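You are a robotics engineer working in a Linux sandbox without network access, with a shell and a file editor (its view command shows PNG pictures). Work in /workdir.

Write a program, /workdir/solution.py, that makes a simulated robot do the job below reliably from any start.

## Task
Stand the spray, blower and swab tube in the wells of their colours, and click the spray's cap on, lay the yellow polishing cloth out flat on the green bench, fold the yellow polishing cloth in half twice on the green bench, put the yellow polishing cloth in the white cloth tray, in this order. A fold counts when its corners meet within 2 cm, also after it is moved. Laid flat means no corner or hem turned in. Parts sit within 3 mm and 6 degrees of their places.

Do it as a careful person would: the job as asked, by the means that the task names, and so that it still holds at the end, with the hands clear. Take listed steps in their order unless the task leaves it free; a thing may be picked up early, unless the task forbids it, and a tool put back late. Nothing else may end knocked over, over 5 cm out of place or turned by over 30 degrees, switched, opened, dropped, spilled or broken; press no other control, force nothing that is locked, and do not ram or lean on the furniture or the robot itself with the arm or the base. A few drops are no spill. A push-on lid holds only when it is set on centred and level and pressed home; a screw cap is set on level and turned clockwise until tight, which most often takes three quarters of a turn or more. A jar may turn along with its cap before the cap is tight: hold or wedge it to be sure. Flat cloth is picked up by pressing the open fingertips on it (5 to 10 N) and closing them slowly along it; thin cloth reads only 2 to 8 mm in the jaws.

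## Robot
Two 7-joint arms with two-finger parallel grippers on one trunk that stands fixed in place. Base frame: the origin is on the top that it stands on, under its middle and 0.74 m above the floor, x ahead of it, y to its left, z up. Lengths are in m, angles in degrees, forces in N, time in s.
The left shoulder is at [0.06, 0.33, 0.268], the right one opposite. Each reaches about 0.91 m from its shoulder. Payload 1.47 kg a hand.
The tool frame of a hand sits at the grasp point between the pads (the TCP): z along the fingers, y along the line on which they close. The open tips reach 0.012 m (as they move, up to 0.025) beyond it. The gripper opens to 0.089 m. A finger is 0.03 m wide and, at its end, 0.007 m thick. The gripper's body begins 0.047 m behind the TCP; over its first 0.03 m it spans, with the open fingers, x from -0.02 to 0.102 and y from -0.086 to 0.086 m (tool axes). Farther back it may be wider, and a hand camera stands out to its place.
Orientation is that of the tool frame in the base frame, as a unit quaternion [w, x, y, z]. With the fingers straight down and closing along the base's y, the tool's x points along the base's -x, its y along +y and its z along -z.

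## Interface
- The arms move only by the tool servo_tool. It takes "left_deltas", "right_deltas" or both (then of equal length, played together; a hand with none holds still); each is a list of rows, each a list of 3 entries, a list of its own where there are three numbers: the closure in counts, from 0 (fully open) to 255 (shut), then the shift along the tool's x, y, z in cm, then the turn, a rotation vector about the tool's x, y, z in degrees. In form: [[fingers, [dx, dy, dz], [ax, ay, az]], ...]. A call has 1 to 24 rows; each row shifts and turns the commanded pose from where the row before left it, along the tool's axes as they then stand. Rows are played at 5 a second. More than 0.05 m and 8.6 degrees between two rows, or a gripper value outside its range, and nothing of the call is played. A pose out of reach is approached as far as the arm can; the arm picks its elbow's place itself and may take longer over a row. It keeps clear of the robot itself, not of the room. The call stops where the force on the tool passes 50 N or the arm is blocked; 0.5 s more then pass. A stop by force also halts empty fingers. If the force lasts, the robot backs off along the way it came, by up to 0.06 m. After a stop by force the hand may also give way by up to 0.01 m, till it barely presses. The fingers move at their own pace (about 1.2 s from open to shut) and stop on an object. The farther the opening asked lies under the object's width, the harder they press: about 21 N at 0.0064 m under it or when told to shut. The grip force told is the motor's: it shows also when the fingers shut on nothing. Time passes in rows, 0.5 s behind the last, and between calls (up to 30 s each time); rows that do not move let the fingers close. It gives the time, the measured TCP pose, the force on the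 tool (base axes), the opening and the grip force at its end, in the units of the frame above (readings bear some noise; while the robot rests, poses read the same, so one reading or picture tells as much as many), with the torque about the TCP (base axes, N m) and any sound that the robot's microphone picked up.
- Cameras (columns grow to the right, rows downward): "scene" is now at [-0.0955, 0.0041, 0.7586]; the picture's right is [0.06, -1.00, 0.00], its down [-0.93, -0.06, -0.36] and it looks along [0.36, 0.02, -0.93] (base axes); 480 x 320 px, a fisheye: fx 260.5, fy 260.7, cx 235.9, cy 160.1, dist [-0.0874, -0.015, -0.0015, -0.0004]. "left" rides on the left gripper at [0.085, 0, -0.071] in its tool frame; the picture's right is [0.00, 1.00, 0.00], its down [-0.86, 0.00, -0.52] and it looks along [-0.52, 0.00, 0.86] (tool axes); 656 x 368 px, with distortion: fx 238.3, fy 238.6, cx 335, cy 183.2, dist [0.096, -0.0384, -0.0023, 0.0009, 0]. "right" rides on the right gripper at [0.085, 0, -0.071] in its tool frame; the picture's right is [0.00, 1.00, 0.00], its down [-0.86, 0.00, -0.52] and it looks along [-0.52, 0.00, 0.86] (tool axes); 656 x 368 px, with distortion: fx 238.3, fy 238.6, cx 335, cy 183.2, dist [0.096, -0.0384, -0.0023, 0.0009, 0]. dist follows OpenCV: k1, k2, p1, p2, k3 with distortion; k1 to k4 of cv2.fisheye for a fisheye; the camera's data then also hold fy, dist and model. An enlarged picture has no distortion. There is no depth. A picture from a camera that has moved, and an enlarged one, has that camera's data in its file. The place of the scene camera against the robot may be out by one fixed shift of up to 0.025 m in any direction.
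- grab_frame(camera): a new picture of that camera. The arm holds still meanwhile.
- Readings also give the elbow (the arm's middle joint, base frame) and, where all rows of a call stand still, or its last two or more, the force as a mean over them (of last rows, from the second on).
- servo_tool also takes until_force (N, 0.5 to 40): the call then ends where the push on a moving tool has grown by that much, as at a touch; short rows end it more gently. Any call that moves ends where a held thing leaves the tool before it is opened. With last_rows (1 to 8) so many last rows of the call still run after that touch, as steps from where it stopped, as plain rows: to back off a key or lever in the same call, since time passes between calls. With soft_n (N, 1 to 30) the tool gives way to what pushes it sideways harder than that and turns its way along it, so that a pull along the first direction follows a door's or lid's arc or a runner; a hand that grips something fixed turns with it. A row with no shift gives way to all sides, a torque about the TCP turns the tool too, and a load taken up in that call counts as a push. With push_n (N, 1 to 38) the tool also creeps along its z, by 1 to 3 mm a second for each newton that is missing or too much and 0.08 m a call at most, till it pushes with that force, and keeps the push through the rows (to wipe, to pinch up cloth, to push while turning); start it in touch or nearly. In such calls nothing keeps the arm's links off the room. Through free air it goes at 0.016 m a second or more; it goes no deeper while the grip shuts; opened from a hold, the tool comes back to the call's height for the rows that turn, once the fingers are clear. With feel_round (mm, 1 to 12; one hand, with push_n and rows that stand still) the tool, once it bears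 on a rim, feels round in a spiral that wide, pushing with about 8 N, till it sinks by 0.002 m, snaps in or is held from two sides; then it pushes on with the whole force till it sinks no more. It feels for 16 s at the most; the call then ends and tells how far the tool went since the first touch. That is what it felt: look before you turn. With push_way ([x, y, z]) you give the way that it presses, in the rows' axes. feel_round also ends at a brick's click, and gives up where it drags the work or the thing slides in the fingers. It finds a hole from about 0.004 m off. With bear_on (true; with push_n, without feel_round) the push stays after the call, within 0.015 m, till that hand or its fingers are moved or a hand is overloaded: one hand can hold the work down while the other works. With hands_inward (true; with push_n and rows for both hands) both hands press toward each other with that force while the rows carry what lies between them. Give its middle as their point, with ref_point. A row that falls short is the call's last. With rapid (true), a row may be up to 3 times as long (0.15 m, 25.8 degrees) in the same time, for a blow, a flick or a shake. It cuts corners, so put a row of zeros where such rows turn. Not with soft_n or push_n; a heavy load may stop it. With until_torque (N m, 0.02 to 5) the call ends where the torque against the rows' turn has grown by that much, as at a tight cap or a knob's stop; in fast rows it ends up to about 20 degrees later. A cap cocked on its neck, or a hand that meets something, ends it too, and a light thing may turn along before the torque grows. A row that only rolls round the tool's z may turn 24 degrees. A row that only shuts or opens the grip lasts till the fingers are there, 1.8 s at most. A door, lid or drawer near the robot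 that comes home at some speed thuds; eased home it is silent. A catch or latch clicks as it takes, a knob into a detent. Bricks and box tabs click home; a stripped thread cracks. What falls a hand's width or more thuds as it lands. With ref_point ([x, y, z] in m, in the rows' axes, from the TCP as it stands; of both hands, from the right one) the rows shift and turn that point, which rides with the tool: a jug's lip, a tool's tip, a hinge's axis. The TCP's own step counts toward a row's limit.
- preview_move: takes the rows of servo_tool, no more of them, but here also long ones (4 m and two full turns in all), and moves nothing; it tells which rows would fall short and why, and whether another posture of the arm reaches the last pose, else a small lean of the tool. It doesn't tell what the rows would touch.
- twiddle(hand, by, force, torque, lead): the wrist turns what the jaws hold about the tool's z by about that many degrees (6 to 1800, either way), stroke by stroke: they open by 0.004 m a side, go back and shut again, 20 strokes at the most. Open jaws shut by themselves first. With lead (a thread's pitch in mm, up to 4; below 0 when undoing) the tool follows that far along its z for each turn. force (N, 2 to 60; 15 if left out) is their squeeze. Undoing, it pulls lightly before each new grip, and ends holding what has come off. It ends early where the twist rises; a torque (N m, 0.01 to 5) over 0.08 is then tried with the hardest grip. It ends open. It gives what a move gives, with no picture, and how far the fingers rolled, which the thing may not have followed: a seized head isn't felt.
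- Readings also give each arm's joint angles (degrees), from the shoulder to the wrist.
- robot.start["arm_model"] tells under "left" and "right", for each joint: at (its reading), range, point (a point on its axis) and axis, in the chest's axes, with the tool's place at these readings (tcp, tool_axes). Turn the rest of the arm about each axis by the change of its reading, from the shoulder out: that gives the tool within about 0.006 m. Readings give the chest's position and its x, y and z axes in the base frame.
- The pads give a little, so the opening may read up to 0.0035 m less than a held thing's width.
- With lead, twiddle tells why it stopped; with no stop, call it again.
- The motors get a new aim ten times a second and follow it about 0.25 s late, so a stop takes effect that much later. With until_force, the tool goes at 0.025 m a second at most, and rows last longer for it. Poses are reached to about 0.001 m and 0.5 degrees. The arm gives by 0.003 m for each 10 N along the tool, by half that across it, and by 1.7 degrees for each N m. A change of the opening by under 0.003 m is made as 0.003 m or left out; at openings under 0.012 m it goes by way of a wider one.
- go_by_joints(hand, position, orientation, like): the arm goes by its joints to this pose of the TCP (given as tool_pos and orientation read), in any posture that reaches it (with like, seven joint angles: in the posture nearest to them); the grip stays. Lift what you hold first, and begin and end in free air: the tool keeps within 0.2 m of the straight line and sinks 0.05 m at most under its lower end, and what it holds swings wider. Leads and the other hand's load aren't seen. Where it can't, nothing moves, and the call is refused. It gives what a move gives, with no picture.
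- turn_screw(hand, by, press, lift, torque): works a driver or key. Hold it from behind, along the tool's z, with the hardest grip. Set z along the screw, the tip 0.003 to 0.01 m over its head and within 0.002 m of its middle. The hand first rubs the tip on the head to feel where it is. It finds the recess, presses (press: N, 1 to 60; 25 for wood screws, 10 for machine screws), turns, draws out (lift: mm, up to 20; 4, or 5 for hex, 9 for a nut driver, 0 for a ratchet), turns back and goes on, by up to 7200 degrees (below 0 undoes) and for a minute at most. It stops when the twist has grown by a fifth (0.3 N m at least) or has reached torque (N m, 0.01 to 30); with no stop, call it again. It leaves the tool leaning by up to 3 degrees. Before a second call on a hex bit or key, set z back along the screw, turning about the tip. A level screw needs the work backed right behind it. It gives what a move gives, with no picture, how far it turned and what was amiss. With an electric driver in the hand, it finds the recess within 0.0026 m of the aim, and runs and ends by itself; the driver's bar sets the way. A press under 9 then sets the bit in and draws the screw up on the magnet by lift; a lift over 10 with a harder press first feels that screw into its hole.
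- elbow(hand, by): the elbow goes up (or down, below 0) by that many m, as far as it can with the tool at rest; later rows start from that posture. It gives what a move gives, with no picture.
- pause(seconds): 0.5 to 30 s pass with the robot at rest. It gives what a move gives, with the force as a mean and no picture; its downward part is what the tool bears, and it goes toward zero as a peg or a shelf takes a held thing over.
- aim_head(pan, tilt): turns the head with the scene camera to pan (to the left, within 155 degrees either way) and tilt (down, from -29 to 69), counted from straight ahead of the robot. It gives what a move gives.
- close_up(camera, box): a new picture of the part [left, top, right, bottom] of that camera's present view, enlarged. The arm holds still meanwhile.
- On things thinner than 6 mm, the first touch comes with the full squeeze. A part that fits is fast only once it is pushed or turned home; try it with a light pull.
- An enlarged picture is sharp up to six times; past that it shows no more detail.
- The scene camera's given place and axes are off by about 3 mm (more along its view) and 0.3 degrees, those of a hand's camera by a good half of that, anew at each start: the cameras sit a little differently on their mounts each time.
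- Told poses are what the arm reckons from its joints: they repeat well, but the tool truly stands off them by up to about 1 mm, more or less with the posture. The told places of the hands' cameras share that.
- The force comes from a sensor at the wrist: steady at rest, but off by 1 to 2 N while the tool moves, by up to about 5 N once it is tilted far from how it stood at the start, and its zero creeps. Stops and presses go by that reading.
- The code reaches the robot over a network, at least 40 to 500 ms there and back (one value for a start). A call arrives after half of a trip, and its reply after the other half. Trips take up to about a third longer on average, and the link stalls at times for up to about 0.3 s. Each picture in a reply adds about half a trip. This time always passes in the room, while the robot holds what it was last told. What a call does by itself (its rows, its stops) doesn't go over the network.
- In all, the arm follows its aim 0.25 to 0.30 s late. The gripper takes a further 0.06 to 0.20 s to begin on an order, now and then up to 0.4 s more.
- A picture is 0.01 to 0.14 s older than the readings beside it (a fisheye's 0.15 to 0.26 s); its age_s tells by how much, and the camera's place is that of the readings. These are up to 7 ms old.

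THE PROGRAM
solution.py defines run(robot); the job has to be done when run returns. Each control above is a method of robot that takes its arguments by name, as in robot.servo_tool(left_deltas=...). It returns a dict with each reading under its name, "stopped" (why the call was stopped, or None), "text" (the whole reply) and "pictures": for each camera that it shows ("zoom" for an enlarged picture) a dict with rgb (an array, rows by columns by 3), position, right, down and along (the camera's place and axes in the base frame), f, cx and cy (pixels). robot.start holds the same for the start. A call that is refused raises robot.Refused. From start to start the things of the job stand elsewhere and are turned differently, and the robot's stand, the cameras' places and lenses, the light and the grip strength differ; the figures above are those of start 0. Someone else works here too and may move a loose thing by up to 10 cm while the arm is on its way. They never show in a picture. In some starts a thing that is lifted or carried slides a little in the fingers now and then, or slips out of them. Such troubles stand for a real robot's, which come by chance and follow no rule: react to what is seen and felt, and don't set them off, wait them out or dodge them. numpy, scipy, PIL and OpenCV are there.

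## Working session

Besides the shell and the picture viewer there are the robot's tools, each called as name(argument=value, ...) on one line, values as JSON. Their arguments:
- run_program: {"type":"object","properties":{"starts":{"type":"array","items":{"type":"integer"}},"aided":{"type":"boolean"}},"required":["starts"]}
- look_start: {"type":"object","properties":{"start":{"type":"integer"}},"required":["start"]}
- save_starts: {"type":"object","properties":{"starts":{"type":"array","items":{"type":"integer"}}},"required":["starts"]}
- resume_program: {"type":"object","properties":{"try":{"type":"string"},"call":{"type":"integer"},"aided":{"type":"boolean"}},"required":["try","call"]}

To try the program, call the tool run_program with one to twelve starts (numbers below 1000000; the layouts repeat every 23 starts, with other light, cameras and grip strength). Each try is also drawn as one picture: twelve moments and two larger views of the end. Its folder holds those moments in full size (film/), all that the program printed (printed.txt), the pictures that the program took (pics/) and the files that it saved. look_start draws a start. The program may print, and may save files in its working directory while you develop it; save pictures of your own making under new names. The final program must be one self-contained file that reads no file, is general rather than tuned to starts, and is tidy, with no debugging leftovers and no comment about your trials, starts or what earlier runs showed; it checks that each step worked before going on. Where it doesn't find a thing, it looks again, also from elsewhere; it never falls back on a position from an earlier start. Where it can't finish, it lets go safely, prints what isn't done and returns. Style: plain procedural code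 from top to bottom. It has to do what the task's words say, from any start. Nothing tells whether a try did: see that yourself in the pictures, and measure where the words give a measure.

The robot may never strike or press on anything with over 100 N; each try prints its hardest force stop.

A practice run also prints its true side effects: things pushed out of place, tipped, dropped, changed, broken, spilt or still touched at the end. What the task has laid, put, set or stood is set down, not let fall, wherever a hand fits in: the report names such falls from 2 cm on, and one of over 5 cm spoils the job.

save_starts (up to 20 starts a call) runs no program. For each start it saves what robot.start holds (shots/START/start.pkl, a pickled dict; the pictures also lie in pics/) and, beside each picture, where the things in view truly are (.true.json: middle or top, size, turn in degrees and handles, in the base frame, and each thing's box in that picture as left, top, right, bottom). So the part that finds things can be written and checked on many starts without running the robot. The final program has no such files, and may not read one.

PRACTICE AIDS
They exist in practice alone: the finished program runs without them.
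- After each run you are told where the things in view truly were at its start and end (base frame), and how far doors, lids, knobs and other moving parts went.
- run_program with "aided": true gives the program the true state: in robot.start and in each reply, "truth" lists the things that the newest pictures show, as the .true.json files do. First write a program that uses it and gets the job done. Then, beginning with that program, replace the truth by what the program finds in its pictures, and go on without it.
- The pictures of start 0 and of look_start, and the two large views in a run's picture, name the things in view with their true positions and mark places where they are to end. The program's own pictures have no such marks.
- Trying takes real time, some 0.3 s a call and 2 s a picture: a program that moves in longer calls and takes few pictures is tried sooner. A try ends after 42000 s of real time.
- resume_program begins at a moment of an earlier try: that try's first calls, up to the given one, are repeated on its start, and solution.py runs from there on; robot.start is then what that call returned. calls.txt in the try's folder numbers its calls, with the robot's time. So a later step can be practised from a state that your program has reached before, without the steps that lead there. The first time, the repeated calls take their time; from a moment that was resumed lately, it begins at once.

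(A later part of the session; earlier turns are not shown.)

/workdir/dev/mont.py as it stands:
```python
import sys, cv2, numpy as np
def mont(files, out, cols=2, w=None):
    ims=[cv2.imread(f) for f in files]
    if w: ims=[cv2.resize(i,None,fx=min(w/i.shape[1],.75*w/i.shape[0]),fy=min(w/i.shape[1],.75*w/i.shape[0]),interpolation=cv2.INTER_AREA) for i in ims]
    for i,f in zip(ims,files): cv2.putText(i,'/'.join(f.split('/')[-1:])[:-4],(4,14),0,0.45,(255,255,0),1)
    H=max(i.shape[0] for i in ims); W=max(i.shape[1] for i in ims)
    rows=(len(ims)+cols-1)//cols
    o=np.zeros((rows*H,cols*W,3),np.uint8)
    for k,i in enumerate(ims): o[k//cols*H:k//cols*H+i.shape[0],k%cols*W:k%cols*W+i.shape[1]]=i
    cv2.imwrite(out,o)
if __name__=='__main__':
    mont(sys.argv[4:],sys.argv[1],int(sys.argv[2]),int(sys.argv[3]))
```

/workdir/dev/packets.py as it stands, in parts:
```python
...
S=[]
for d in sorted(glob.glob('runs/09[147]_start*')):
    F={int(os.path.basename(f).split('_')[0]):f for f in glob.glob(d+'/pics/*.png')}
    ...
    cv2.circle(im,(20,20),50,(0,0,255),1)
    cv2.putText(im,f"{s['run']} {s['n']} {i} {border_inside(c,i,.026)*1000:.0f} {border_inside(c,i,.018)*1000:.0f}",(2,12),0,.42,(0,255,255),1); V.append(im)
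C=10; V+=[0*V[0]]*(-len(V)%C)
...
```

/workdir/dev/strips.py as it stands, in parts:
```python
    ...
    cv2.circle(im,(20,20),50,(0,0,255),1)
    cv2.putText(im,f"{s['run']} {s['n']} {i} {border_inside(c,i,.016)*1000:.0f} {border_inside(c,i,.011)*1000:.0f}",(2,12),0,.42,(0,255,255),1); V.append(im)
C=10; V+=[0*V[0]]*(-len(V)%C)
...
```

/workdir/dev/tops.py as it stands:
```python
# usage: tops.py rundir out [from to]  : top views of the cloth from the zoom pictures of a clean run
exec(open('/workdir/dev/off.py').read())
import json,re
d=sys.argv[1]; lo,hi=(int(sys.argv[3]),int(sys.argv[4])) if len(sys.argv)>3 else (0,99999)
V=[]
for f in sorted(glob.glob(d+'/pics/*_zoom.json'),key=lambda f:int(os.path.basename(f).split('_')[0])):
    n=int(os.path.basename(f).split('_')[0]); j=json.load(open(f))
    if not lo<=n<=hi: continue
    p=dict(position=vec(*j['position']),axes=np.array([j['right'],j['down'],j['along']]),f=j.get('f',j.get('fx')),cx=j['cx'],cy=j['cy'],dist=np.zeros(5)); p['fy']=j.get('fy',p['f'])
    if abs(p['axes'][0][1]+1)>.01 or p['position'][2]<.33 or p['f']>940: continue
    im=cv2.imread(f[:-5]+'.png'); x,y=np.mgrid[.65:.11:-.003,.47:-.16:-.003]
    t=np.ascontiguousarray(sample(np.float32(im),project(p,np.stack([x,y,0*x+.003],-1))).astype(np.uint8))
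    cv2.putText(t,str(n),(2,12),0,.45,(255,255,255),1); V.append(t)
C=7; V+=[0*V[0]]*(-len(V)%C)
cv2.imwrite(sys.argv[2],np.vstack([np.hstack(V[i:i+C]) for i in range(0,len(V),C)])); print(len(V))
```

run_program(starts=[130,131,132,133,134,135,136,137,138,139,140,141])

```text
start 130: the program ran to its end; ended at 517 s after 289 calls; force stops 0; side effects: none; picture: runs/109_start130/film.png
truly, at the start (base frame, m): cleaner spray middle [0.407, -0.381, 0.055], turned -20.0 degrees; dust blower middle [0.265, -0.335, 0.063], turned -97.0 degrees; swab tube middle [0.572, -0.363, 0.045], turned 146.0 degrees; spray cap middle [0.152, -0.19, 0.015], turned -116.0 degrees; yellow polishing cloth middle [0.319, 0.168, 0.018], its own corners [[0.377, 0.161, 0.001], [0.421, 0.212, 0.02], [0.227, 0.181, 0.001], [0.326, 0.053, 0.001]], 22% lying open; green bench top [0.21, 0.0, 0.0], turned 90.0 degrees; white cloth tray top [0.43, -0.22, 0.004], turned 90.0 degrees; white cloth tray middle [0.43, -0.22, 0.013], turned 90.0 degrees
truly, at the end (base frame, m): cleaner spray middle [0.24, -0.249, 0.06], turned -21.0 degrees; dust blower middle [0.24, -0.185, 0.068], turned -98.0 degrees; swab tube middle [0.24, -0.126, 0.05], turned 162.0 degrees; spray cap middle [0.24, -0.249, 0.106], turned -177.0 degrees; yellow polishing cloth middle [0.433, -0.222, 0.008], its own corners [[0.523, -0.291, 0.013], [0.521, -0.293, 0.012], [0.525, -0.287, 0.008], [0.522, -0.291, 0.005]], 27% lying open; green bench top [0.21, 0.0, 0.0], turned 90.0 degrees; white cloth tray top [0.43, -0.22, 0.004], turned 90.0 degrees; red test lead middle [0.258, 0.61, 0.003]; red plug middle [0.131, 0.584, 0.006], turned 90.0 degrees; yellow test lead middle [0.258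, 0.726, 0.003]; red plug middle [0.131, 0.636, 0.006], turned 90.0 degrees; yellow plug middle [0.134, 0.7, 0.006], turned 90.0 degrees; white cloth tray middle [0.43, -0.22, 0.013], turned 90.0 degrees; yellow plug middle [0.134, 0.752, 0.006], turned 90.0 degrees

start 131: the program ran to its end; ended at 968 s after 514 calls; force stops 0; side effects: none; picture: runs/109_start131/film.png
truly, at the start (base frame, m): cleaner spray middle [0.203, -0.364, 0.055], turned -45.0 degrees; dust blower middle [0.412, -0.403, 0.063], turned 159.0 degrees; swab tube middle [0.547, -0.364, 0.045], turned -180.0 degrees; spray cap middle [0.135, -0.233, 0.015], turned 34.0 degrees; yellow polishing cloth middle [0.25, 0.196, 0.018], its own corners [[0.31, 0.188, 0.001], [0.35, 0.252, 0.005], [0.159, 0.234, 0.001], [0.27, 0.066, 0.002]], 25% lying open; green bench top [0.21, 0.0, 0.0], turned 90.0 degrees; white cloth tray top [0.43, -0.22, 0.004], turned 90.0 degrees; white cloth tray middle [0.43, -0.22, 0.013], turned 90.0 degrees
truly, at the end (base frame, m): cleaner spray middle [0.24, -0.249, 0.06], turned -45.0 degrees; dust blower middle [0.241, -0.186, 0.068], turned 159.0 degrees; swab tube middle [0.24, -0.125, 0.05], turned -164.0 degrees; spray cap middle [0.24, -0.249, 0.106], turned 34.0 degrees; yellow polishing cloth middle [0.432, -0.222, 0.008], its own corners [[0.524, -0.289, 0.007], [0.523, -0.288, 0.009], [0.522, -0.294, 0.01], [0.517, -0.292, 0.018]], 25% lying open; green bench top [0.21, 0.0, 0.0], turned 90.0 degrees; white cloth tray top [0.43, -0.22, 0.004], turned 90.0 degrees; red test lead middle [0.258, 0.61, 0.003]; red plug middle [0.131, 0.584, 0.006], turned 90.0 degrees; yellow test lead middle [0.258, 0.726, 0.003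]; red plug middle [0.131, 0.636, 0.006], turned 90.0 degrees; yellow plug middle [0.134, 0.7, 0.006], turned 90.0 degrees; white cloth tray middle [0.43, -0.22, 0.013], turned 90.0 degrees; yellow plug middle [0.134, 0.752, 0.006], turned 90.0 degrees

start 132: the program ran to its end; ended at 607 s after 301 calls; force stops 0; side effects: none; picture: runs/109_start132/film.png
truly, at the start (base frame, m): cleaner spray middle [0.101, -0.21, 0.055], turned 106.0 degrees; dust blower middle [0.357, -0.373, 0.063], turned 86.0 degrees; swab tube middle [0.201, -0.371, 0.045], turned -9.0 degrees; spray cap middle [0.261, -0.353, 0.015], turned 5.0 degrees; yellow polishing cloth middle [0.283, 0.134, 0.019], its own corners [[0.352, 0.101, 0.001], [0.394, 0.172, 0.011], [0.196, 0.188, 0.002], [0.257, 0.045, 0.001]], 24% lying open; green bench top [0.21, 0.0, 0.0], turned 90.0 degrees; white cloth tray top [0.43, -0.22, 0.004], turned 90.0 degrees; white cloth tray middle [0.43, -0.22, 0.013], turned 90.0 degrees
truly, at the end (base frame, m): cleaner spray middle [0.24, -0.25, 0.06], turned 107.0 degrees; dust blower middle [0.241, -0.185, 0.068], turned 87.0 degrees; swab tube middle [0.24, -0.125, 0.05], turned 66.0 degrees; spray cap middle [0.24, -0.25, 0.106], turned 35.0 degrees; yellow polishing cloth middle [0.442, -0.221, 0.008], its own corners [[0.531, -0.294, 0.007], [0.528, -0.293, 0.012], [0.53, -0.29, 0.005], [0.531, -0.289, 0.006]], 26% lying open; green bench top [0.21, 0.0, 0.0], turned 90.0 degrees; white cloth tray top [0.43, -0.22, 0.004], turned 90.0 degrees; red test lead middle [0.258, 0.61, 0.003]; red plug middle [0.131, 0.584, 0.006], turned 90.0 degrees; yellow test lead middle [0.258, 0.726, 0.003]; red plug middle [0.131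, 0.636, 0.006], turned 90.0 degrees; yellow plug middle [0.134, 0.7, 0.006], turned 90.0 degrees; white cloth tray middle [0.43, -0.22, 0.013], turned 90.0 degrees; yellow plug middle [0.134, 0.752, 0.006], turned 90.0 degrees

start 133: the program ran to its end; ended at 3589 s after 1425 calls; force stops 0; side effects: none; picture: runs/109_start133/film.png
truly, at the start (base frame, m): cleaner spray middle [0.188, -0.338, 0.055], turned -24.0 degrees; dust blower middle [0.473, -0.451, 0.063], turned -47.0 degrees; swab tube middle [0.31, -0.411, 0.045], turned 64.0 degrees; spray cap middle [0.243, -0.44, 0.015], turned -172.0 degrees; yellow polishing cloth middle [0.316, 0.202, 0.018], its own corners [[0.364, 0.147, 0.001], [0.434, 0.197, 0.01], [0.25, 0.262, 0.014], [0.23, 0.115, 0.001]], 23% lying open; green bench top [0.21, -0.05, 0.0], turned 90.0 degrees; white cloth tray top [0.43, -0.27, 0.004], turned 90.0 degrees; white cloth tray middle [0.43, -0.27, 0.013], turned 90.0 degrees; door lever middle [-0.222, -0.661, 0.281], turned to -0.0 degrees (shut 0.0, open 40.0); door middle [-0.222, -0.95, 0.259], turned to 0.0 degrees (shut 0.0, open 100.0)
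truly, at the end (base frame, m): cleaner spray middle [0.241, -0.3, 0.06], turned -24.0 degrees; dust blower middle [0.24, -0.236, 0.068], turned -47.0 degrees; swab tube middle [0.241, -0.175, 0.05], turned 94.0 degrees; spray cap middle [0.241, -0.3, 0.106], turned -174.0 degrees; yellow polishing cloth middle [0.447, -0.273, 0.008], its own corners [[0.534, -0.346, 0.01], [0.528, -0.345, 0.011], [0.536, -0.343, 0.006], [0.536, -0.343, 0.007]], 26% lying open; green bench top [0.21, -0.05, 0.0], turned 90.0 degrees; white cloth tray top [0.43, -0.27, 0.004], turned 90.0 degrees; red test lead middle [0.258, 0.56, 0.003]; yellow test lead middle [0.258, 0.676, 0.003]; red plug middle [0.131, 0.534, 0.006], turned 90.0 degrees; red plug middle [0.131, 0.586, 0.006], turned 90.0 degrees; white cloth tray middle [0.43, -0.27, 0.013], turned 90.0 degrees; yellow plug middle [0.134, 0.65, 0.006], turned 90.0 degrees; yellow plug middle [0.134, 0.702, 0.006], turned 90.0 degrees
truly, parts that move: door lever turns from 0 (shut) to 40 (open) degrees: -0 at the start, -0 to -0 on the way, -0 at the end; door turns from 0 (shut) to 100 (open) degrees: 0 at the start, 0 to 0 on the way, 0 at the end

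start 134: the program ran to its end; ended at 2781 s after 1239 calls; force stops 0; side effects: none; picture: runs/109_start134/film.png
truly, at the start (base frame, m): cleaner spray middle [0.1, -0.163, 0.055], turned -161.0 degrees; dust blower middle [0.336, -0.329, 0.063], turned -29.0 degrees; swab tube middle [0.531, -0.327, 0.045], turned -180.0 degrees; yellow polishing cloth middle [0.355, 0.182, 0.015], its own corners [[0.393, 0.137, 0.001], [0.463, 0.152, 0.015], [0.268, 0.284, 0.002], [0.252, 0.098, 0.001]], 27% lying open; green bench top [0.21, 0.05, 0.0], turned 90.0 degrees; white cloth tray top [0.43, -0.17, 0.004], turned 90.0 degrees; white cloth tray middle [0.43, -0.17, 0.013], turned 90.0 degrees
truly, at the end (base frame, m): cleaner spray middle [0.24, -0.199, 0.06], turned -162.0 degrees; dust blower middle [0.241, -0.135, 0.068], turned -29.0 degrees; swab tube middle [0.239, -0.075, 0.05], turned -150.0 degrees; spray cap middle [0.24, -0.199, 0.106], turned -66.0 degrees; yellow polishing cloth middle [0.433, -0.169, 0.008], its own corners [[0.523, -0.238, 0.008], [0.523, -0.233, 0.005], [0.519, -0.242, 0.008], [0.508, -0.225, 0.009]], 26% lying open; green bench top [0.21, 0.05, 0.0], turned 90.0 degrees; white cloth tray top [0.43, -0.17, 0.004], turned 90.0 degrees; red test lead middle [0.258, 0.66, 0.003]; red plug middle [0.131, 0.634, 0.006], turned 90.0 degrees; red plug middle [0.131, 0.686, 0.006], turned 90.0 degrees; yellow test lead middle [0.258, 0.776, 0.003]; yellow plug middle [0.134, 0.75, 0.006], turned 90.0 degrees; white cloth tray middle [0.43, -0.17, 0.013], turned 90.0 degrees; yellow plug middle [0.134, 0.802, 0.006], turned 90.0 degrees

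start 135: the program ran to its end; ended at 766 s after 379 calls; force stops 0; side effects: none; picture: runs/109_start135/film.png
truly, at the start (base frame, m): cleaner spray middle [0.548, -0.374, 0.055], turned -164.0 degrees; dust blower middle [0.441, -0.376, 0.063], turned 76.0 degrees; swab tube middle [0.255, -0.393, 0.045], turned 48.0 degrees; spray cap middle [0.327, -0.358, 0.015], turned 37.0 degrees; yellow polishing cloth middle [0.281, 0.141, 0.017], its own corners [[0.354, 0.095, 0.001], [0.394, 0.166, 0.008], [0.2, 0.198, 0.001], [0.253, 0.033, 0.001]], 25% lying open; green bench top [0.21, 0.0, 0.0], turned 90.0 degrees; white cloth tray top [0.43, -0.22, 0.004], turned 90.0 degrees; white cloth tray middle [0.43, -0.22, 0.013], turned 90.0 degrees
truly, at the end (base frame, m): cleaner spray middle [0.24, -0.249, 0.06], turned -165.0 degrees; dust blower middle [0.24, -0.185, 0.068], turned 76.0 degrees; swab tube middle [0.241, -0.126, 0.05], turned 123.0 degrees; spray cap middle [0.24, -0.249, 0.106], turned 159.0 degrees; yellow polishing cloth middle [0.435, -0.223, 0.008], its own corners [[0.521, -0.294, 0.009], [0.527, -0.293, 0.008], [0.524, -0.29, 0.006], [0.527, -0.287, 0.005]], 27% lying open; green bench top [0.21, 0.0, 0.0], turned 90.0 degrees; white cloth tray top [0.43, -0.22, 0.004], turned 90.0 degrees; red test lead middle [0.258, 0.61, 0.003]; red plug middle [0.131, 0.584, 0.006], turned 90.0 degrees; yellow test lead middle [0.258, 0.726, 0.003]; red plug middle [0.131, 0.636, 0.006], turned 90.0 degrees; yellow plug middle [0.134, 0.7, 0.006], turned 90.0 degrees; white cloth tray middle [0.43, -0.22, 0.013], turned 90.0 degrees; yellow plug middle [0.134, 0.752, 0.006], turned 90.0 degrees

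start 136: the program ran to its end; ended at 498 s after 293 calls; force stops 0; side effects: none; picture: runs/109_start136/film.png
truly, at the start (base frame, m): cleaner spray middle [0.315, -0.373, 0.055], turned -102.0 degrees; dust blower middle [0.145, -0.223, 0.063], turned 19.0 degrees; swab tube middle [0.537, -0.401, 0.045], turned 49.0 degrees; yellow polishing cloth middle [0.302, 0.193, 0.016], its own corners [[0.341, 0.164, 0.001], [0.418, 0.191, 0.008], [0.238, 0.26, 0.001], [0.214, 0.093, 0.001]], 24% lying open; green bench top [0.21, 0.0, 0.0], turned 90.0 degrees; white cloth tray top [0.43, -0.22, 0.004], turned 90.0 degrees; white cloth tray middle [0.43, -0.22, 0.013], turned 90.0 degrees
truly, at the end (base frame, m): cleaner spray middle [0.241, -0.25, 0.06], turned -102.0 degrees; dust blower middle [0.24, -0.185, 0.068], turned 19.0 degrees; swab tube middle [0.241, -0.124, 0.05], turned 79.0 degrees; spray cap middle [0.241, -0.25, 0.106], turned -86.0 degrees; yellow polishing cloth middle [0.432, -0.223, 0.008], its own corners [[0.521, -0.292, 0.013], [0.524, -0.291, 0.011], [0.522, -0.29, 0.009], [0.522, -0.289, 0.005]], 26% lying open; green bench top [0.21, 0.0, 0.0], turned 90.0 degrees; white cloth tray top [0.43, -0.22, 0.004], turned 90.0 degrees; red test lead middle [0.258, 0.61, 0.003]; red plug middle [0.131, 0.584, 0.006], turned 90.0 degrees; yellow test lead middle [0.258, 0.726, 0.003]; red plug middle [0.131, 0.636, 0.006], turned 90.0 degrees; yellow plug middle [0.134, 0.7, 0.006], turned 90.0 degrees; white cloth tray middle [0.43, -0.22, 0.013], turned 90.0 degrees; yellow plug middle [0.134, 0.752, 0.006], turned 90.0 degrees

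start 137: the program ran to its end; ended at 1067 s after 549 calls; force stops 0; side effects: none; picture: runs/109_start137/film.png
truly, at the start (base frame, m): cleaner spray middle [0.569, -0.364, 0.055], turned 28.0 degrees; dust blower middle [0.422, -0.403, 0.063], turned 28.0 degrees; swab tube middle [0.178, -0.277, 0.045], turned 138.0 degrees; spray cap middle [0.501, -0.374, 0.015], turned -35.0 degrees; yellow polishing cloth middle [0.297, 0.14, 0.019], its own corners [[0.353, 0.09, 0.001], [0.406, 0.147, 0.013], [0.221, 0.222, 0.001], [0.261, 0.034, 0.001]], 22% lying open; green bench top [0.21, 0.0, 0.0], turned 90.0 degrees; white cloth tray top [0.43, -0.22, 0.004], turned 90.0 degrees; white cloth tray middle [0.43, -0.22, 0.013], turned 90.0 degrees
truly, at the end (base frame, m): cleaner spray middle [0.24, -0.249, 0.06], turned 27.0 degrees; dust blower middle [0.24, -0.185, 0.068], turned 28.0 degrees; swab tube middle [0.24, -0.124, 0.05], turned -87.0 degrees; spray cap middle [0.24, -0.249, 0.106], turned -51.0 degrees; yellow polishing cloth middle [0.431, -0.225, 0.008], its own corners [[0.523, -0.293, 0.006], [0.519, -0.295, 0.005], [0.519, -0.295, 0.012], [0.518, -0.296, 0.011]], 25% lying open; green bench top [0.21, 0.0, 0.0], turned 90.0 degrees; white cloth tray top [0.43, -0.22, 0.004], turned 90.0 degrees; red test lead middle [0.258, 0.61, 0.003]; red plug middle [0.131, 0.584, 0.006], turned 90.0 degrees; yellow test lead middle [0.258, 0.726, 0.003]; red plug middle [0.131, 0.636, 0.006], turned 90.0 degrees; yellow plug middle [0.134, 0.7, 0.006], turned 90.0 degrees; white cloth tray middle [0.43, -0.22, 0.013], turned 90.0 degrees; yellow plug middle [0.134, 0.752, 0.006], turned 90.0 degrees

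start 138: the program ran to its end; ended at 913 s after 432 calls; force stops 0; side effects: none; picture: runs/109_start138/film.png
truly, at the start (base frame, m): cleaner spray middle [0.187, -0.299, 0.055], turned -18.0 degrees; dust blower middle [0.369, -0.332, 0.063], turned -144.0 degrees; swab tube middle [0.44, -0.323, 0.045], turned -63.0 degrees; spray cap middle [0.25, -0.308, 0.015], turned 83.0 degrees; yellow polishing cloth middle [0.266, 0.229, 0.017], its own corners [[0.305, 0.191, 0.001], [0.375, 0.208, 0.018], [0.203, 0.335, 0.002], [0.173, 0.137, 0.001]], 25% lying open; green bench top [0.21, 0.05, 0.0], turned 90.0 degrees; white cloth tray top [0.43, -0.17, 0.004], turned 90.0 degrees; white cloth tray middle [0.43, -0.17, 0.013], turned 90.0 degrees
truly, at the end (base frame, m): cleaner spray middle [0.24, -0.2, 0.06], turned -18.0 degrees; dust blower middle [0.24, -0.136, 0.068], turned -144.0 degrees; swab tube middle [0.24, -0.075, 0.05], turned -33.0 degrees; spray cap middle [0.24, -0.2, 0.106], turned 82.0 degrees; yellow polishing cloth middle [0.436, -0.172, 0.008], its own corners [[0.525, -0.243, 0.007], [0.524, -0.243, 0.005], [0.522, -0.24, 0.013], [0.523, -0.244, 0.008]], 27% lying open; green bench top [0.21, 0.05, 0.0], turned 90.0 degrees; white cloth tray top [0.43, -0.17, 0.004], turned 90.0 degrees; red test lead middle [0.258, 0.66, 0.003]; red plug middle [0.131, 0.634, 0.006], turned 90.0 degrees; red plug middle [0.131, 0.686, 0.006], turned 90.0 degrees; yellow test lead middle [0.258, 0.776, 0.003]; yellow plug middle [0.134, 0.75, 0.006], turned 90.0 degrees; white cloth tray middle [0.43, -0.17, 0.013], turned 90.0 degrees; yellow plug middle [0.134, 0.802, 0.006], turned 90.0 degrees

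start 139: the program ran to its end; ended at 1083 s after 572 calls; force stops 0; side effects: none; picture: runs/109_start139/film.png
truly, at the start (base frame, m): cleaner spray middle [0.275, -0.362, 0.055], turned 29.0 degrees; dust blower middle [0.118, -0.224, 0.063], turned -90.0 degrees; swab tube middle [0.587, -0.326, 0.045], turned -157.0 degrees; spray cap middle [0.51, -0.358, 0.015], turned -42.0 degrees; yellow polishing cloth middle [0.262, 0.199, 0.02], its own corners [[0.325, 0.157, 0.001], [0.372, 0.218, 0.014], [0.195, 0.275, 0.001], [0.24, 0.071, 0.003]], 23% lying open; green bench top [0.21, 0.05, 0.0], turned 90.0 degrees; white cloth tray top [0.43, -0.17, 0.004], turned 90.0 degrees; white cloth tray middle [0.43, -0.17, 0.013], turned 90.0 degrees
truly, at the end (base frame, m): cleaner spray middle [0.241, -0.2, 0.06], turned 29.0 degrees; dust blower middle [0.239, -0.136, 0.068], turned -90.0 degrees; swab tube middle [0.24, -0.074, 0.05], turned -127.0 degrees; spray cap middle [0.241, -0.2, 0.106], turned -41.0 degrees; yellow polishing cloth middle [0.434, -0.171, 0.008], its own corners [[0.524, -0.241, 0.005], [0.524, -0.24, 0.007], [0.524, -0.242, 0.012], [0.521, -0.238, 0.014]], 27% lying open; green bench top [0.21, 0.05, 0.0], turned 90.0 degrees; white cloth tray top [0.43, -0.17, 0.004], turned 90.0 degrees; red test lead middle [0.258, 0.66, 0.003]; red plug middle [0.131, 0.634, 0.006], turned 90.0 degrees; red plug middle [0.131, 0.686, 0.006], turned 90.0 degrees; yellow test lead middle [0.258, 0.776, 0.003]; yellow plug middle [0.134, 0.75, 0.006], turned 90.0 degrees; white cloth tray middle [0.43, -0.17, 0.013], turned 90.0 degrees; yellow plug middle [0.134, 0.802, 0.006], turned 90.0 degrees

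start 140: the program ran to its end; ended at 2203 s after 1173 calls; force stops 0; side effects: none; picture: runs/109_start140/film.png
truly, at the start (base frame, m): cleaner spray middle [0.204, -0.392, 0.055], turned -100.0 degrees; dust blower middle [0.295, -0.39, 0.063], turned 153.0 degrees; swab tube middle [0.532, -0.383, 0.045], turned 157.0 degrees; spray cap middle [0.069, -0.17, 0.015], turned -158.0 degrees; yellow polishing cloth middle [0.242, 0.122, 0.019], its own corners [[0.308, 0.08, 0.001], [0.344, 0.151, 0.007], [0.171, 0.181, 0.011], [0.197, 0.02, 0.001]], 20% lying open; green bench top [0.21, 0.0, 0.0], turned 90.0 degrees; white cloth tray top [0.43, -0.22, 0.004], turned 90.0 degrees; white cloth tray middle [0.43, -0.22, 0.013], turned 90.0 degrees
truly, at the end (base frame, m): cleaner spray middle [0.241, -0.249, 0.06], turned -100.0 degrees; dust blower middle [0.239, -0.185, 0.068], turned 153.0 degrees; swab tube middle [0.239, -0.125, 0.05], turned -172.0 degrees; spray cap middle [0.241, -0.249, 0.106], turned -159.0 degrees; yellow polishing cloth middle [0.434, -0.221, 0.009], its own corners [[0.524, -0.291, 0.007], [0.525, -0.284, 0.009], [0.523, -0.295, 0.014], [0.463, -0.246, 0.01]], 27% lying open; green bench top [0.21, 0.0, 0.0], turned 90.0 degrees; white cloth tray top [0.43, -0.22, 0.004], turned 90.0 degrees; red test lead middle [0.258, 0.61, 0.003]; red plug middle [0.131, 0.584, 0.006], turned 90.0 degrees; yellow test lead middle [0.258, 0.726, 0.003]; red plug middle [0.131, 0.636, 0.006], turned 90.0 degrees; yellow plug middle [0.134, 0.7, 0.006], turned 90.0 degrees; white cloth tray middle [0.43, -0.22, 0.013], turned 90.0 degrees; yellow plug middle [0.134, 0.752, 0.006], turned 90.0 degrees

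start 141: the program ran to its end; ended at 544 s after 284 calls; force stops 0; side effects: none; picture: runs/109_start141/film.png
truly, at the start (base frame, m): cleaner spray middle [0.374, -0.37, 0.055], turned 68.0 degrees; dust blower middle [0.547, -0.373, 0.063], turned 29.0 degrees; swab tube middle [0.452, -0.38, 0.045], turned 74.0 degrees; spray cap middle [0.191, -0.333, 0.015], turned 112.0 degrees; yellow polishing cloth middle [0.308, 0.209, 0.018], its own corners [[0.354, 0.169, 0.001], [0.425, 0.195, 0.016], [0.244, 0.293, 0.001], [0.226, 0.107, 0.001]], 25% lying open; green bench top [0.21, 0.0, 0.0], turned 90.0 degrees; white cloth tray top [0.43, -0.22, 0.004], turned 90.0 degrees; white cloth tray middle [0.43, -0.22, 0.013], turned 90.0 degrees
truly, at the end (base frame, m): cleaner spray middle [0.24, -0.25, 0.06], turned 67.0 degrees; dust blower middle [0.24, -0.185, 0.068], turned 26.0 degrees; swab tube middle [0.239, -0.125, 0.05], turned 104.0 degrees; spray cap middle [0.24, -0.25, 0.106], turned 127.0 degrees; yellow polishing cloth middle [0.435, -0.224, 0.008], its own corners [[0.525, -0.295, 0.008], [0.523, -0.292, 0.013], [0.526, -0.293, 0.005], [0.526, -0.292, 0.007]], 26% lying open; green bench top [0.21, 0.0, 0.0], turned 90.0 degrees; white cloth tray top [0.43, -0.22, 0.004], turned 90.0 degrees; red test lead middle [0.258, 0.61, 0.003]; red plug middle [0.131, 0.584, 0.006], turned 90.0 degrees; yellow test lead middle [0.258, 0.726, 0.003]; red plug middle [0.131, 0.636, 0.006], turned 90.0 degrees; yellow plug middle [0.134, 0.7, 0.006], turned 90.0 degrees; white cloth tray middle [0.43, -0.22, 0.013], turned 90.0 degrees; yellow plug middle [0.134, 0.752, 0.006], turned 90.0 degrees
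```

```bash
cd /workdir; ls runs/109_start140/pics | grep png | sort -n | tail -32 | tr '\n' ' '; echo; ls runs/109_start134/pics | grep png | sort -n | tail -32 | tr '\n' ' '; python3 dev/tops.py runs/109_start140 m.png
```

```text
1127_left.png 1128_zoom.png 1130_left.png 1131_zoom.png 1133_left.png 1134_zoom.png 1136_left.png 1137_zoom.png 1139_left.png 1140_zoom.png 1145_left.png 1152_right.png 1163_left.png 1164_right.png 1177_left.png 1178_zoom.png 1179_zoom.png 1180_zoom.png 1181_left.png 1189_left.png 1190_zoom.png 1197_left.png 1202_left.png 1210_right.png 1214_left.png 1215_zoom.png 1216_zoom.png 1217_left.png 1225_left.png 1226_zoom.png 1233_left.png 1242_right.png 
1191_left.png 1192_zoom.png 1195_left.png 1196_zoom.png 1204_left.png 1205_zoom.png 1207_left.png 1208_zoom.png 1210_left.png 1211_zoom.png 1215_left.png 1222_right.png 1233_left.png 1234_right.png 1247_left.png 1248_zoom.png 1249_zoom.png 1250_zoom.png 1251_left.png 1259_left.png 1260_zoom.png 1268_left.png 1272_left.png 1280_right.png 1284_left.png 1285_zoom.png 1286_zoom.png 1287_left.png 1295_left.png 1296_zoom.png 1303_left.png 1312_right.png 56
```

View /workdir/m.png

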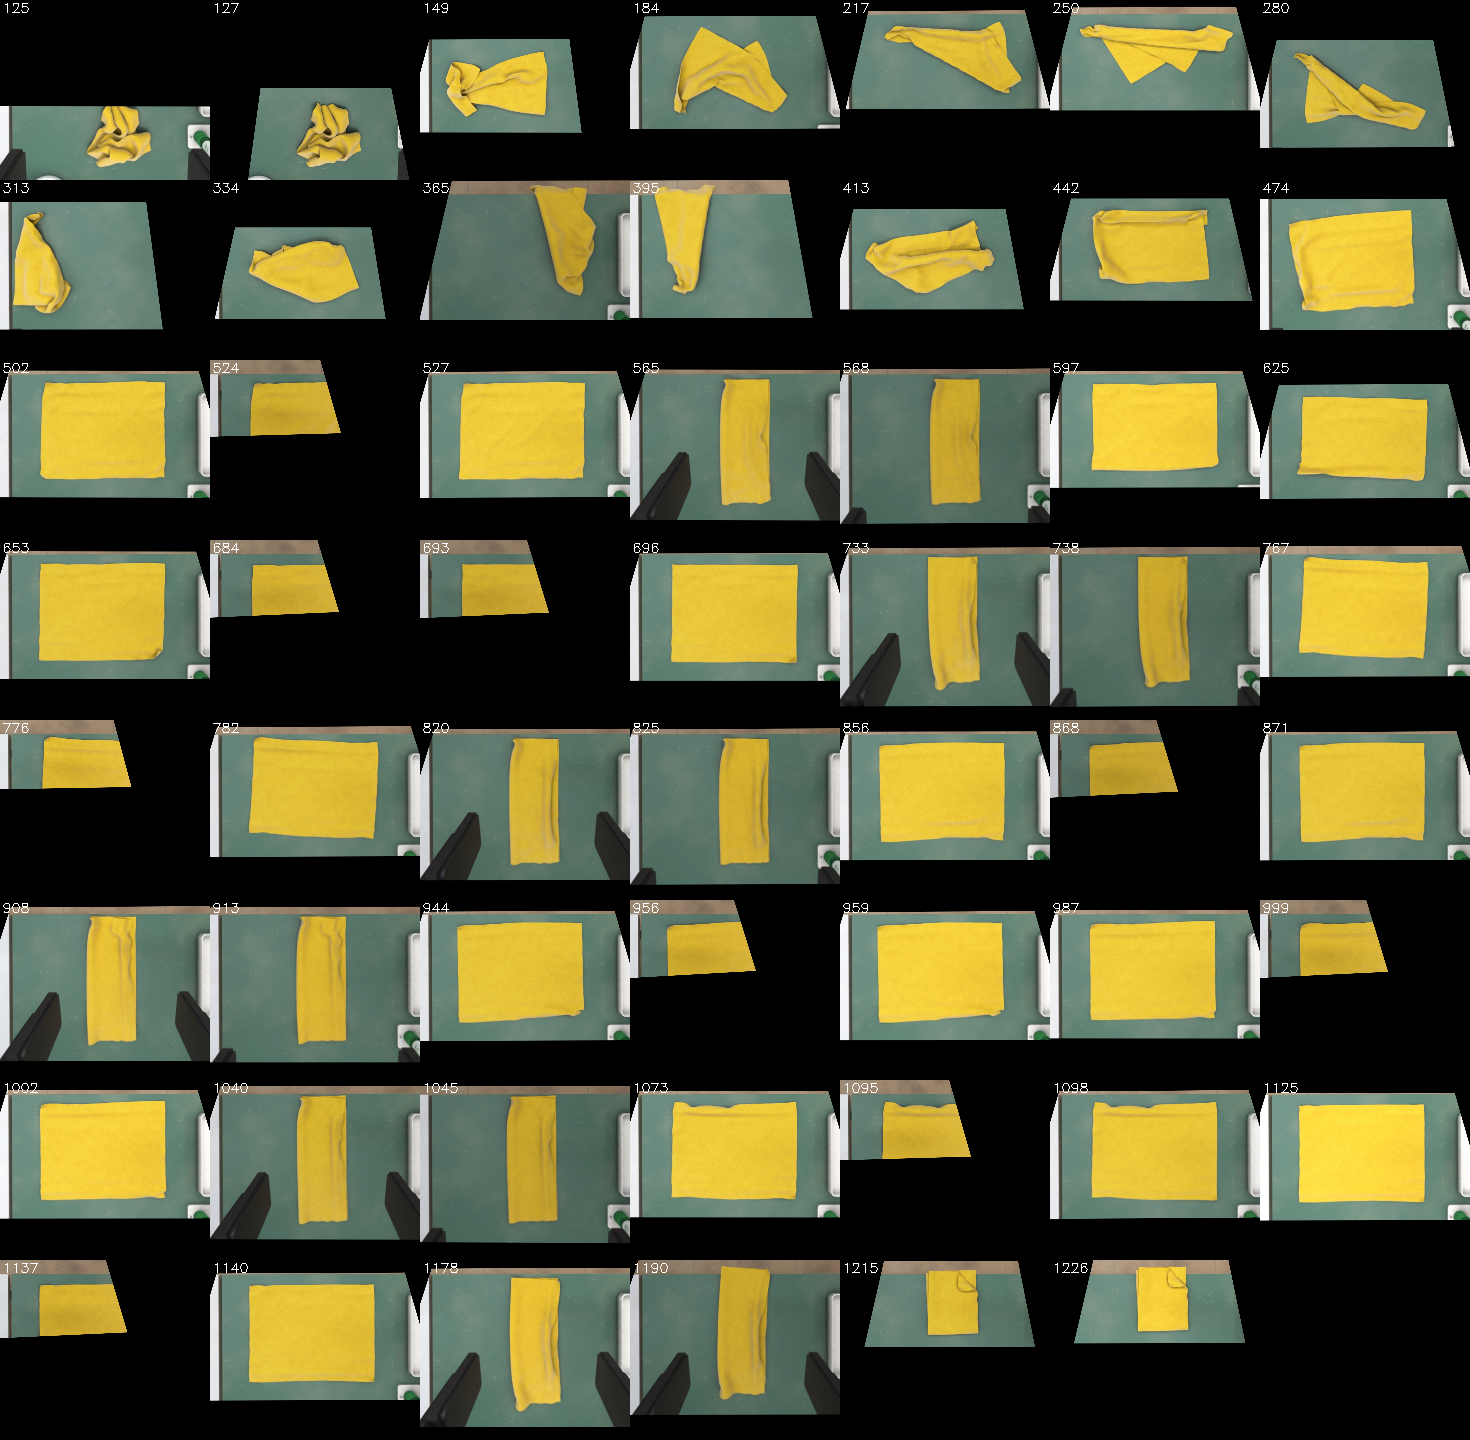

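```bash
cd /workdir && sed -i "s#glob.glob('runs/09\[147\]_start\*')#glob.glob(sys.argv[1])#; s#{border_inside(c,i,.016)\*1000:.0f} {border_inside(c,i,.011)\*1000:.0f}#{border_inside(c,i,.016)*1000:.0f}#; s#{border_inside(c,i,.026)\*1000:.0f} {border_inside(c,i,.018)\*1000:.0f}#{border_inside(c,i,.022)*1000:.0f}#" dev/strips.py dev/packets.py && python3 dev/strips.py 'runs/109_start*' && cp m.png out/a.png && python3 dev/packets.py 'runs/109_start*' && python3 -c "
import cv2,numpy as np
cv2.imwrite('m.png',np.vstack([cv2.imread('out/a.png'),cv2.imread('m.png')]))"; P=runs/109_start140/pics; Q=runs/109_start134/pics; python3 dev/mont.py out/b.png 3 520 $P/1197_left.png $P/1202_left.png $P/1215_zoom.png $P/1216_zoom.png $Q/1248_zoom.png $Q/1268_left.png $Q/1272_left.png $Q/1285_zoom.png $Q/1286_zoom.png $Q/1296_zoom.png $Q/1303_left.png $Q/1312_right.png
```

```text
37
12
```

View /workdir/m.png

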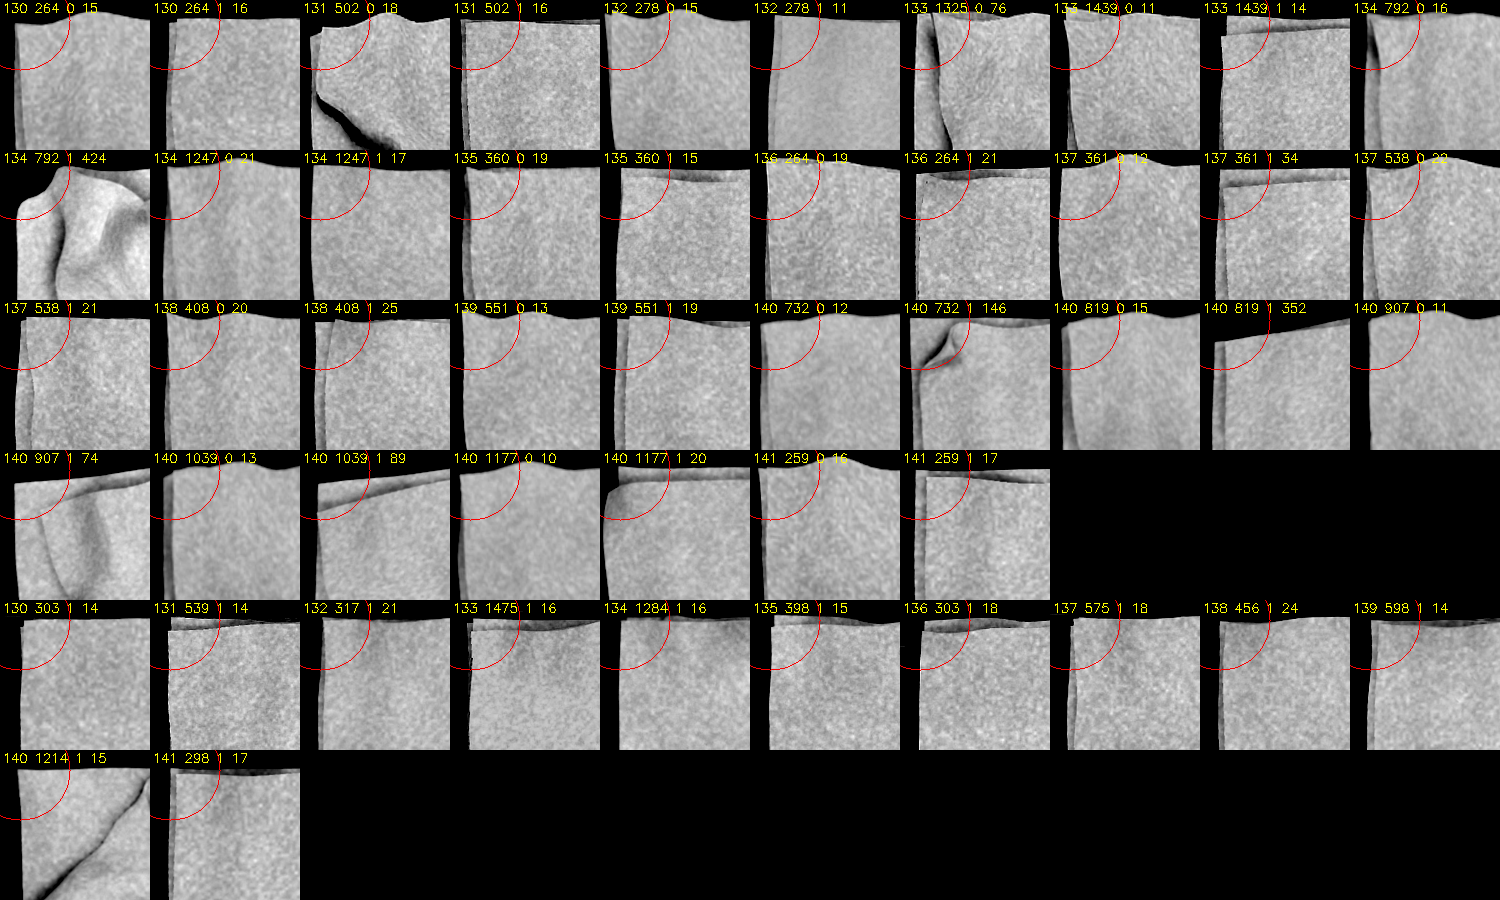

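View /workdir/out/b.png

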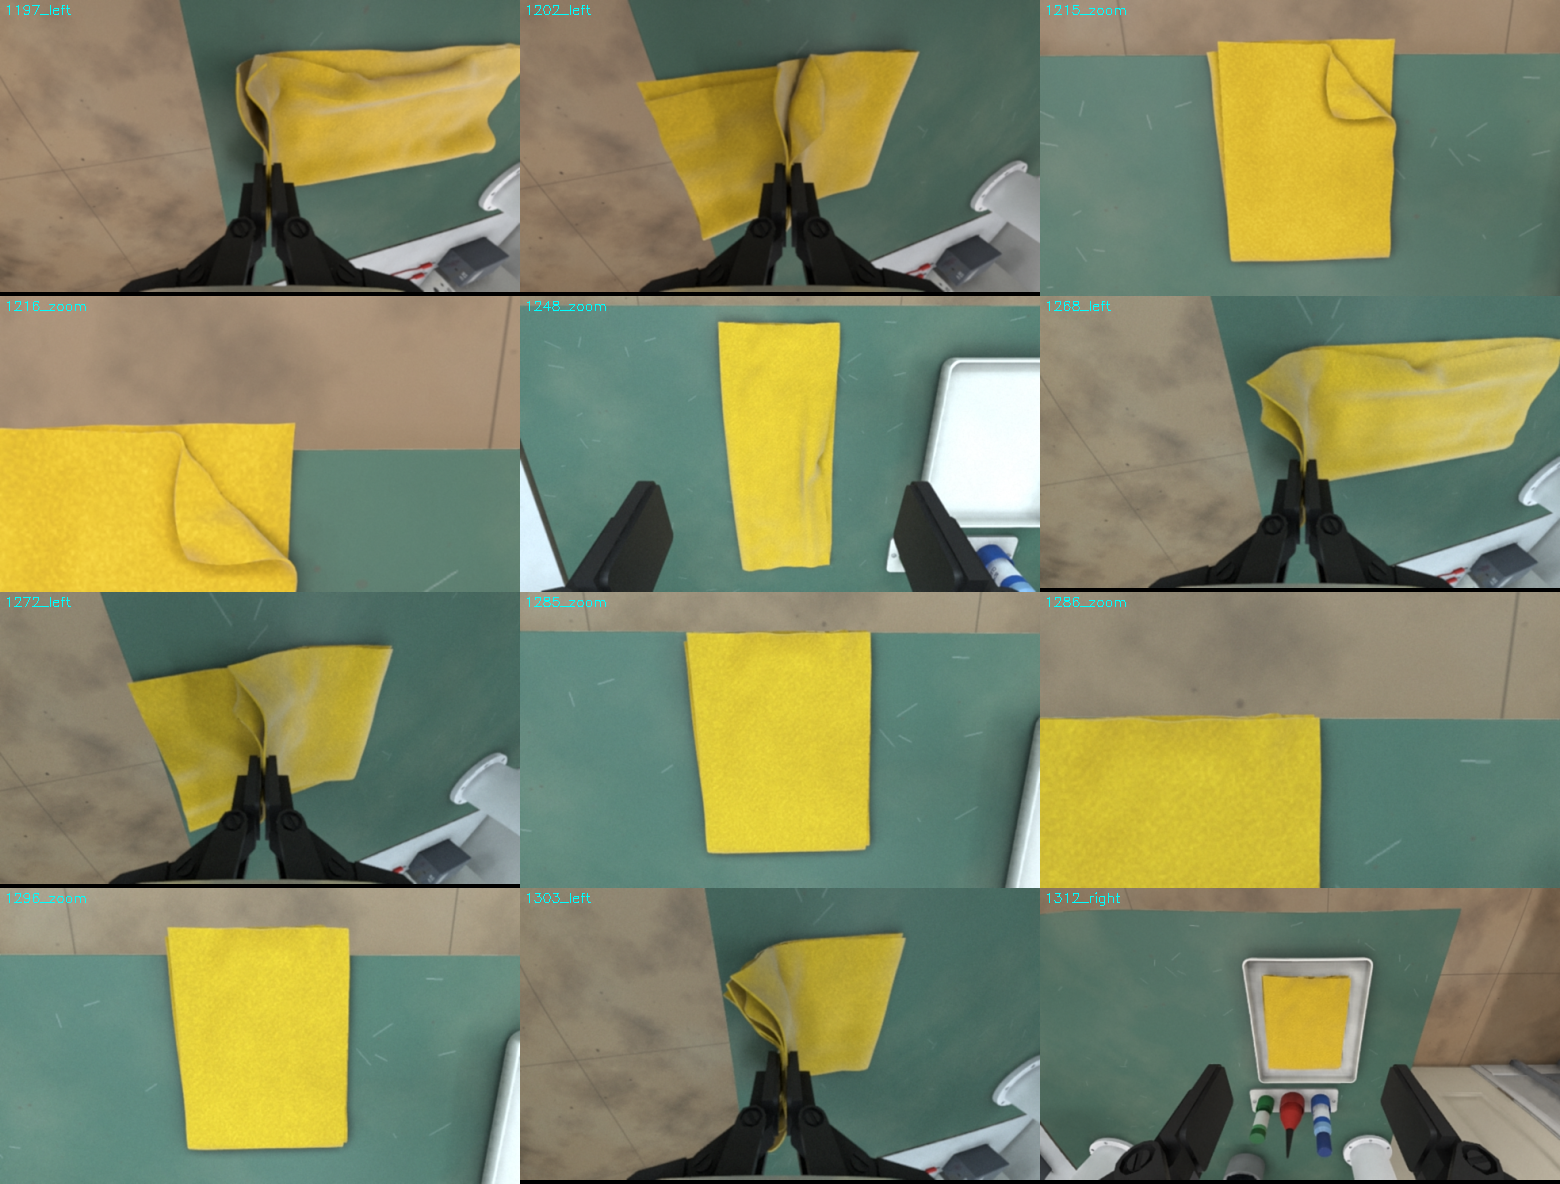

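```bash
cd /workdir && Q=runs/109_start134/pics; ls $Q | grep png | sort -n | awk -F_ '$1>1150 && $1<1215' | tr '\n' ' '; python3 dev/mont.py out/b.png 3 520 $Q/1192_zoom.png $Q/1196_zoom.png $Q/1205_zoom.png $Q/1208_zoom.png $Q/1211_zoom.png $Q/1215_left.png $Q/1222_right.png $Q/1233_left.png $Q/1234_right.png $Q/1250_zoom.png $Q/1260_zoom.png;  python3 dev/tops.py runs/109_start134 m.png
```

```text
1158_left.png 1159_zoom.png 1185_left.png 1186_zoom.png 1188_left.png 1189_zoom.png 1191_left.png 1192_zoom.png 1195_left.png 1196_zoom.png 1204_left.png 1205_zoom.png 1207_left.png 1208_zoom.png 1210_left.png 1211_zoom.png 63
```

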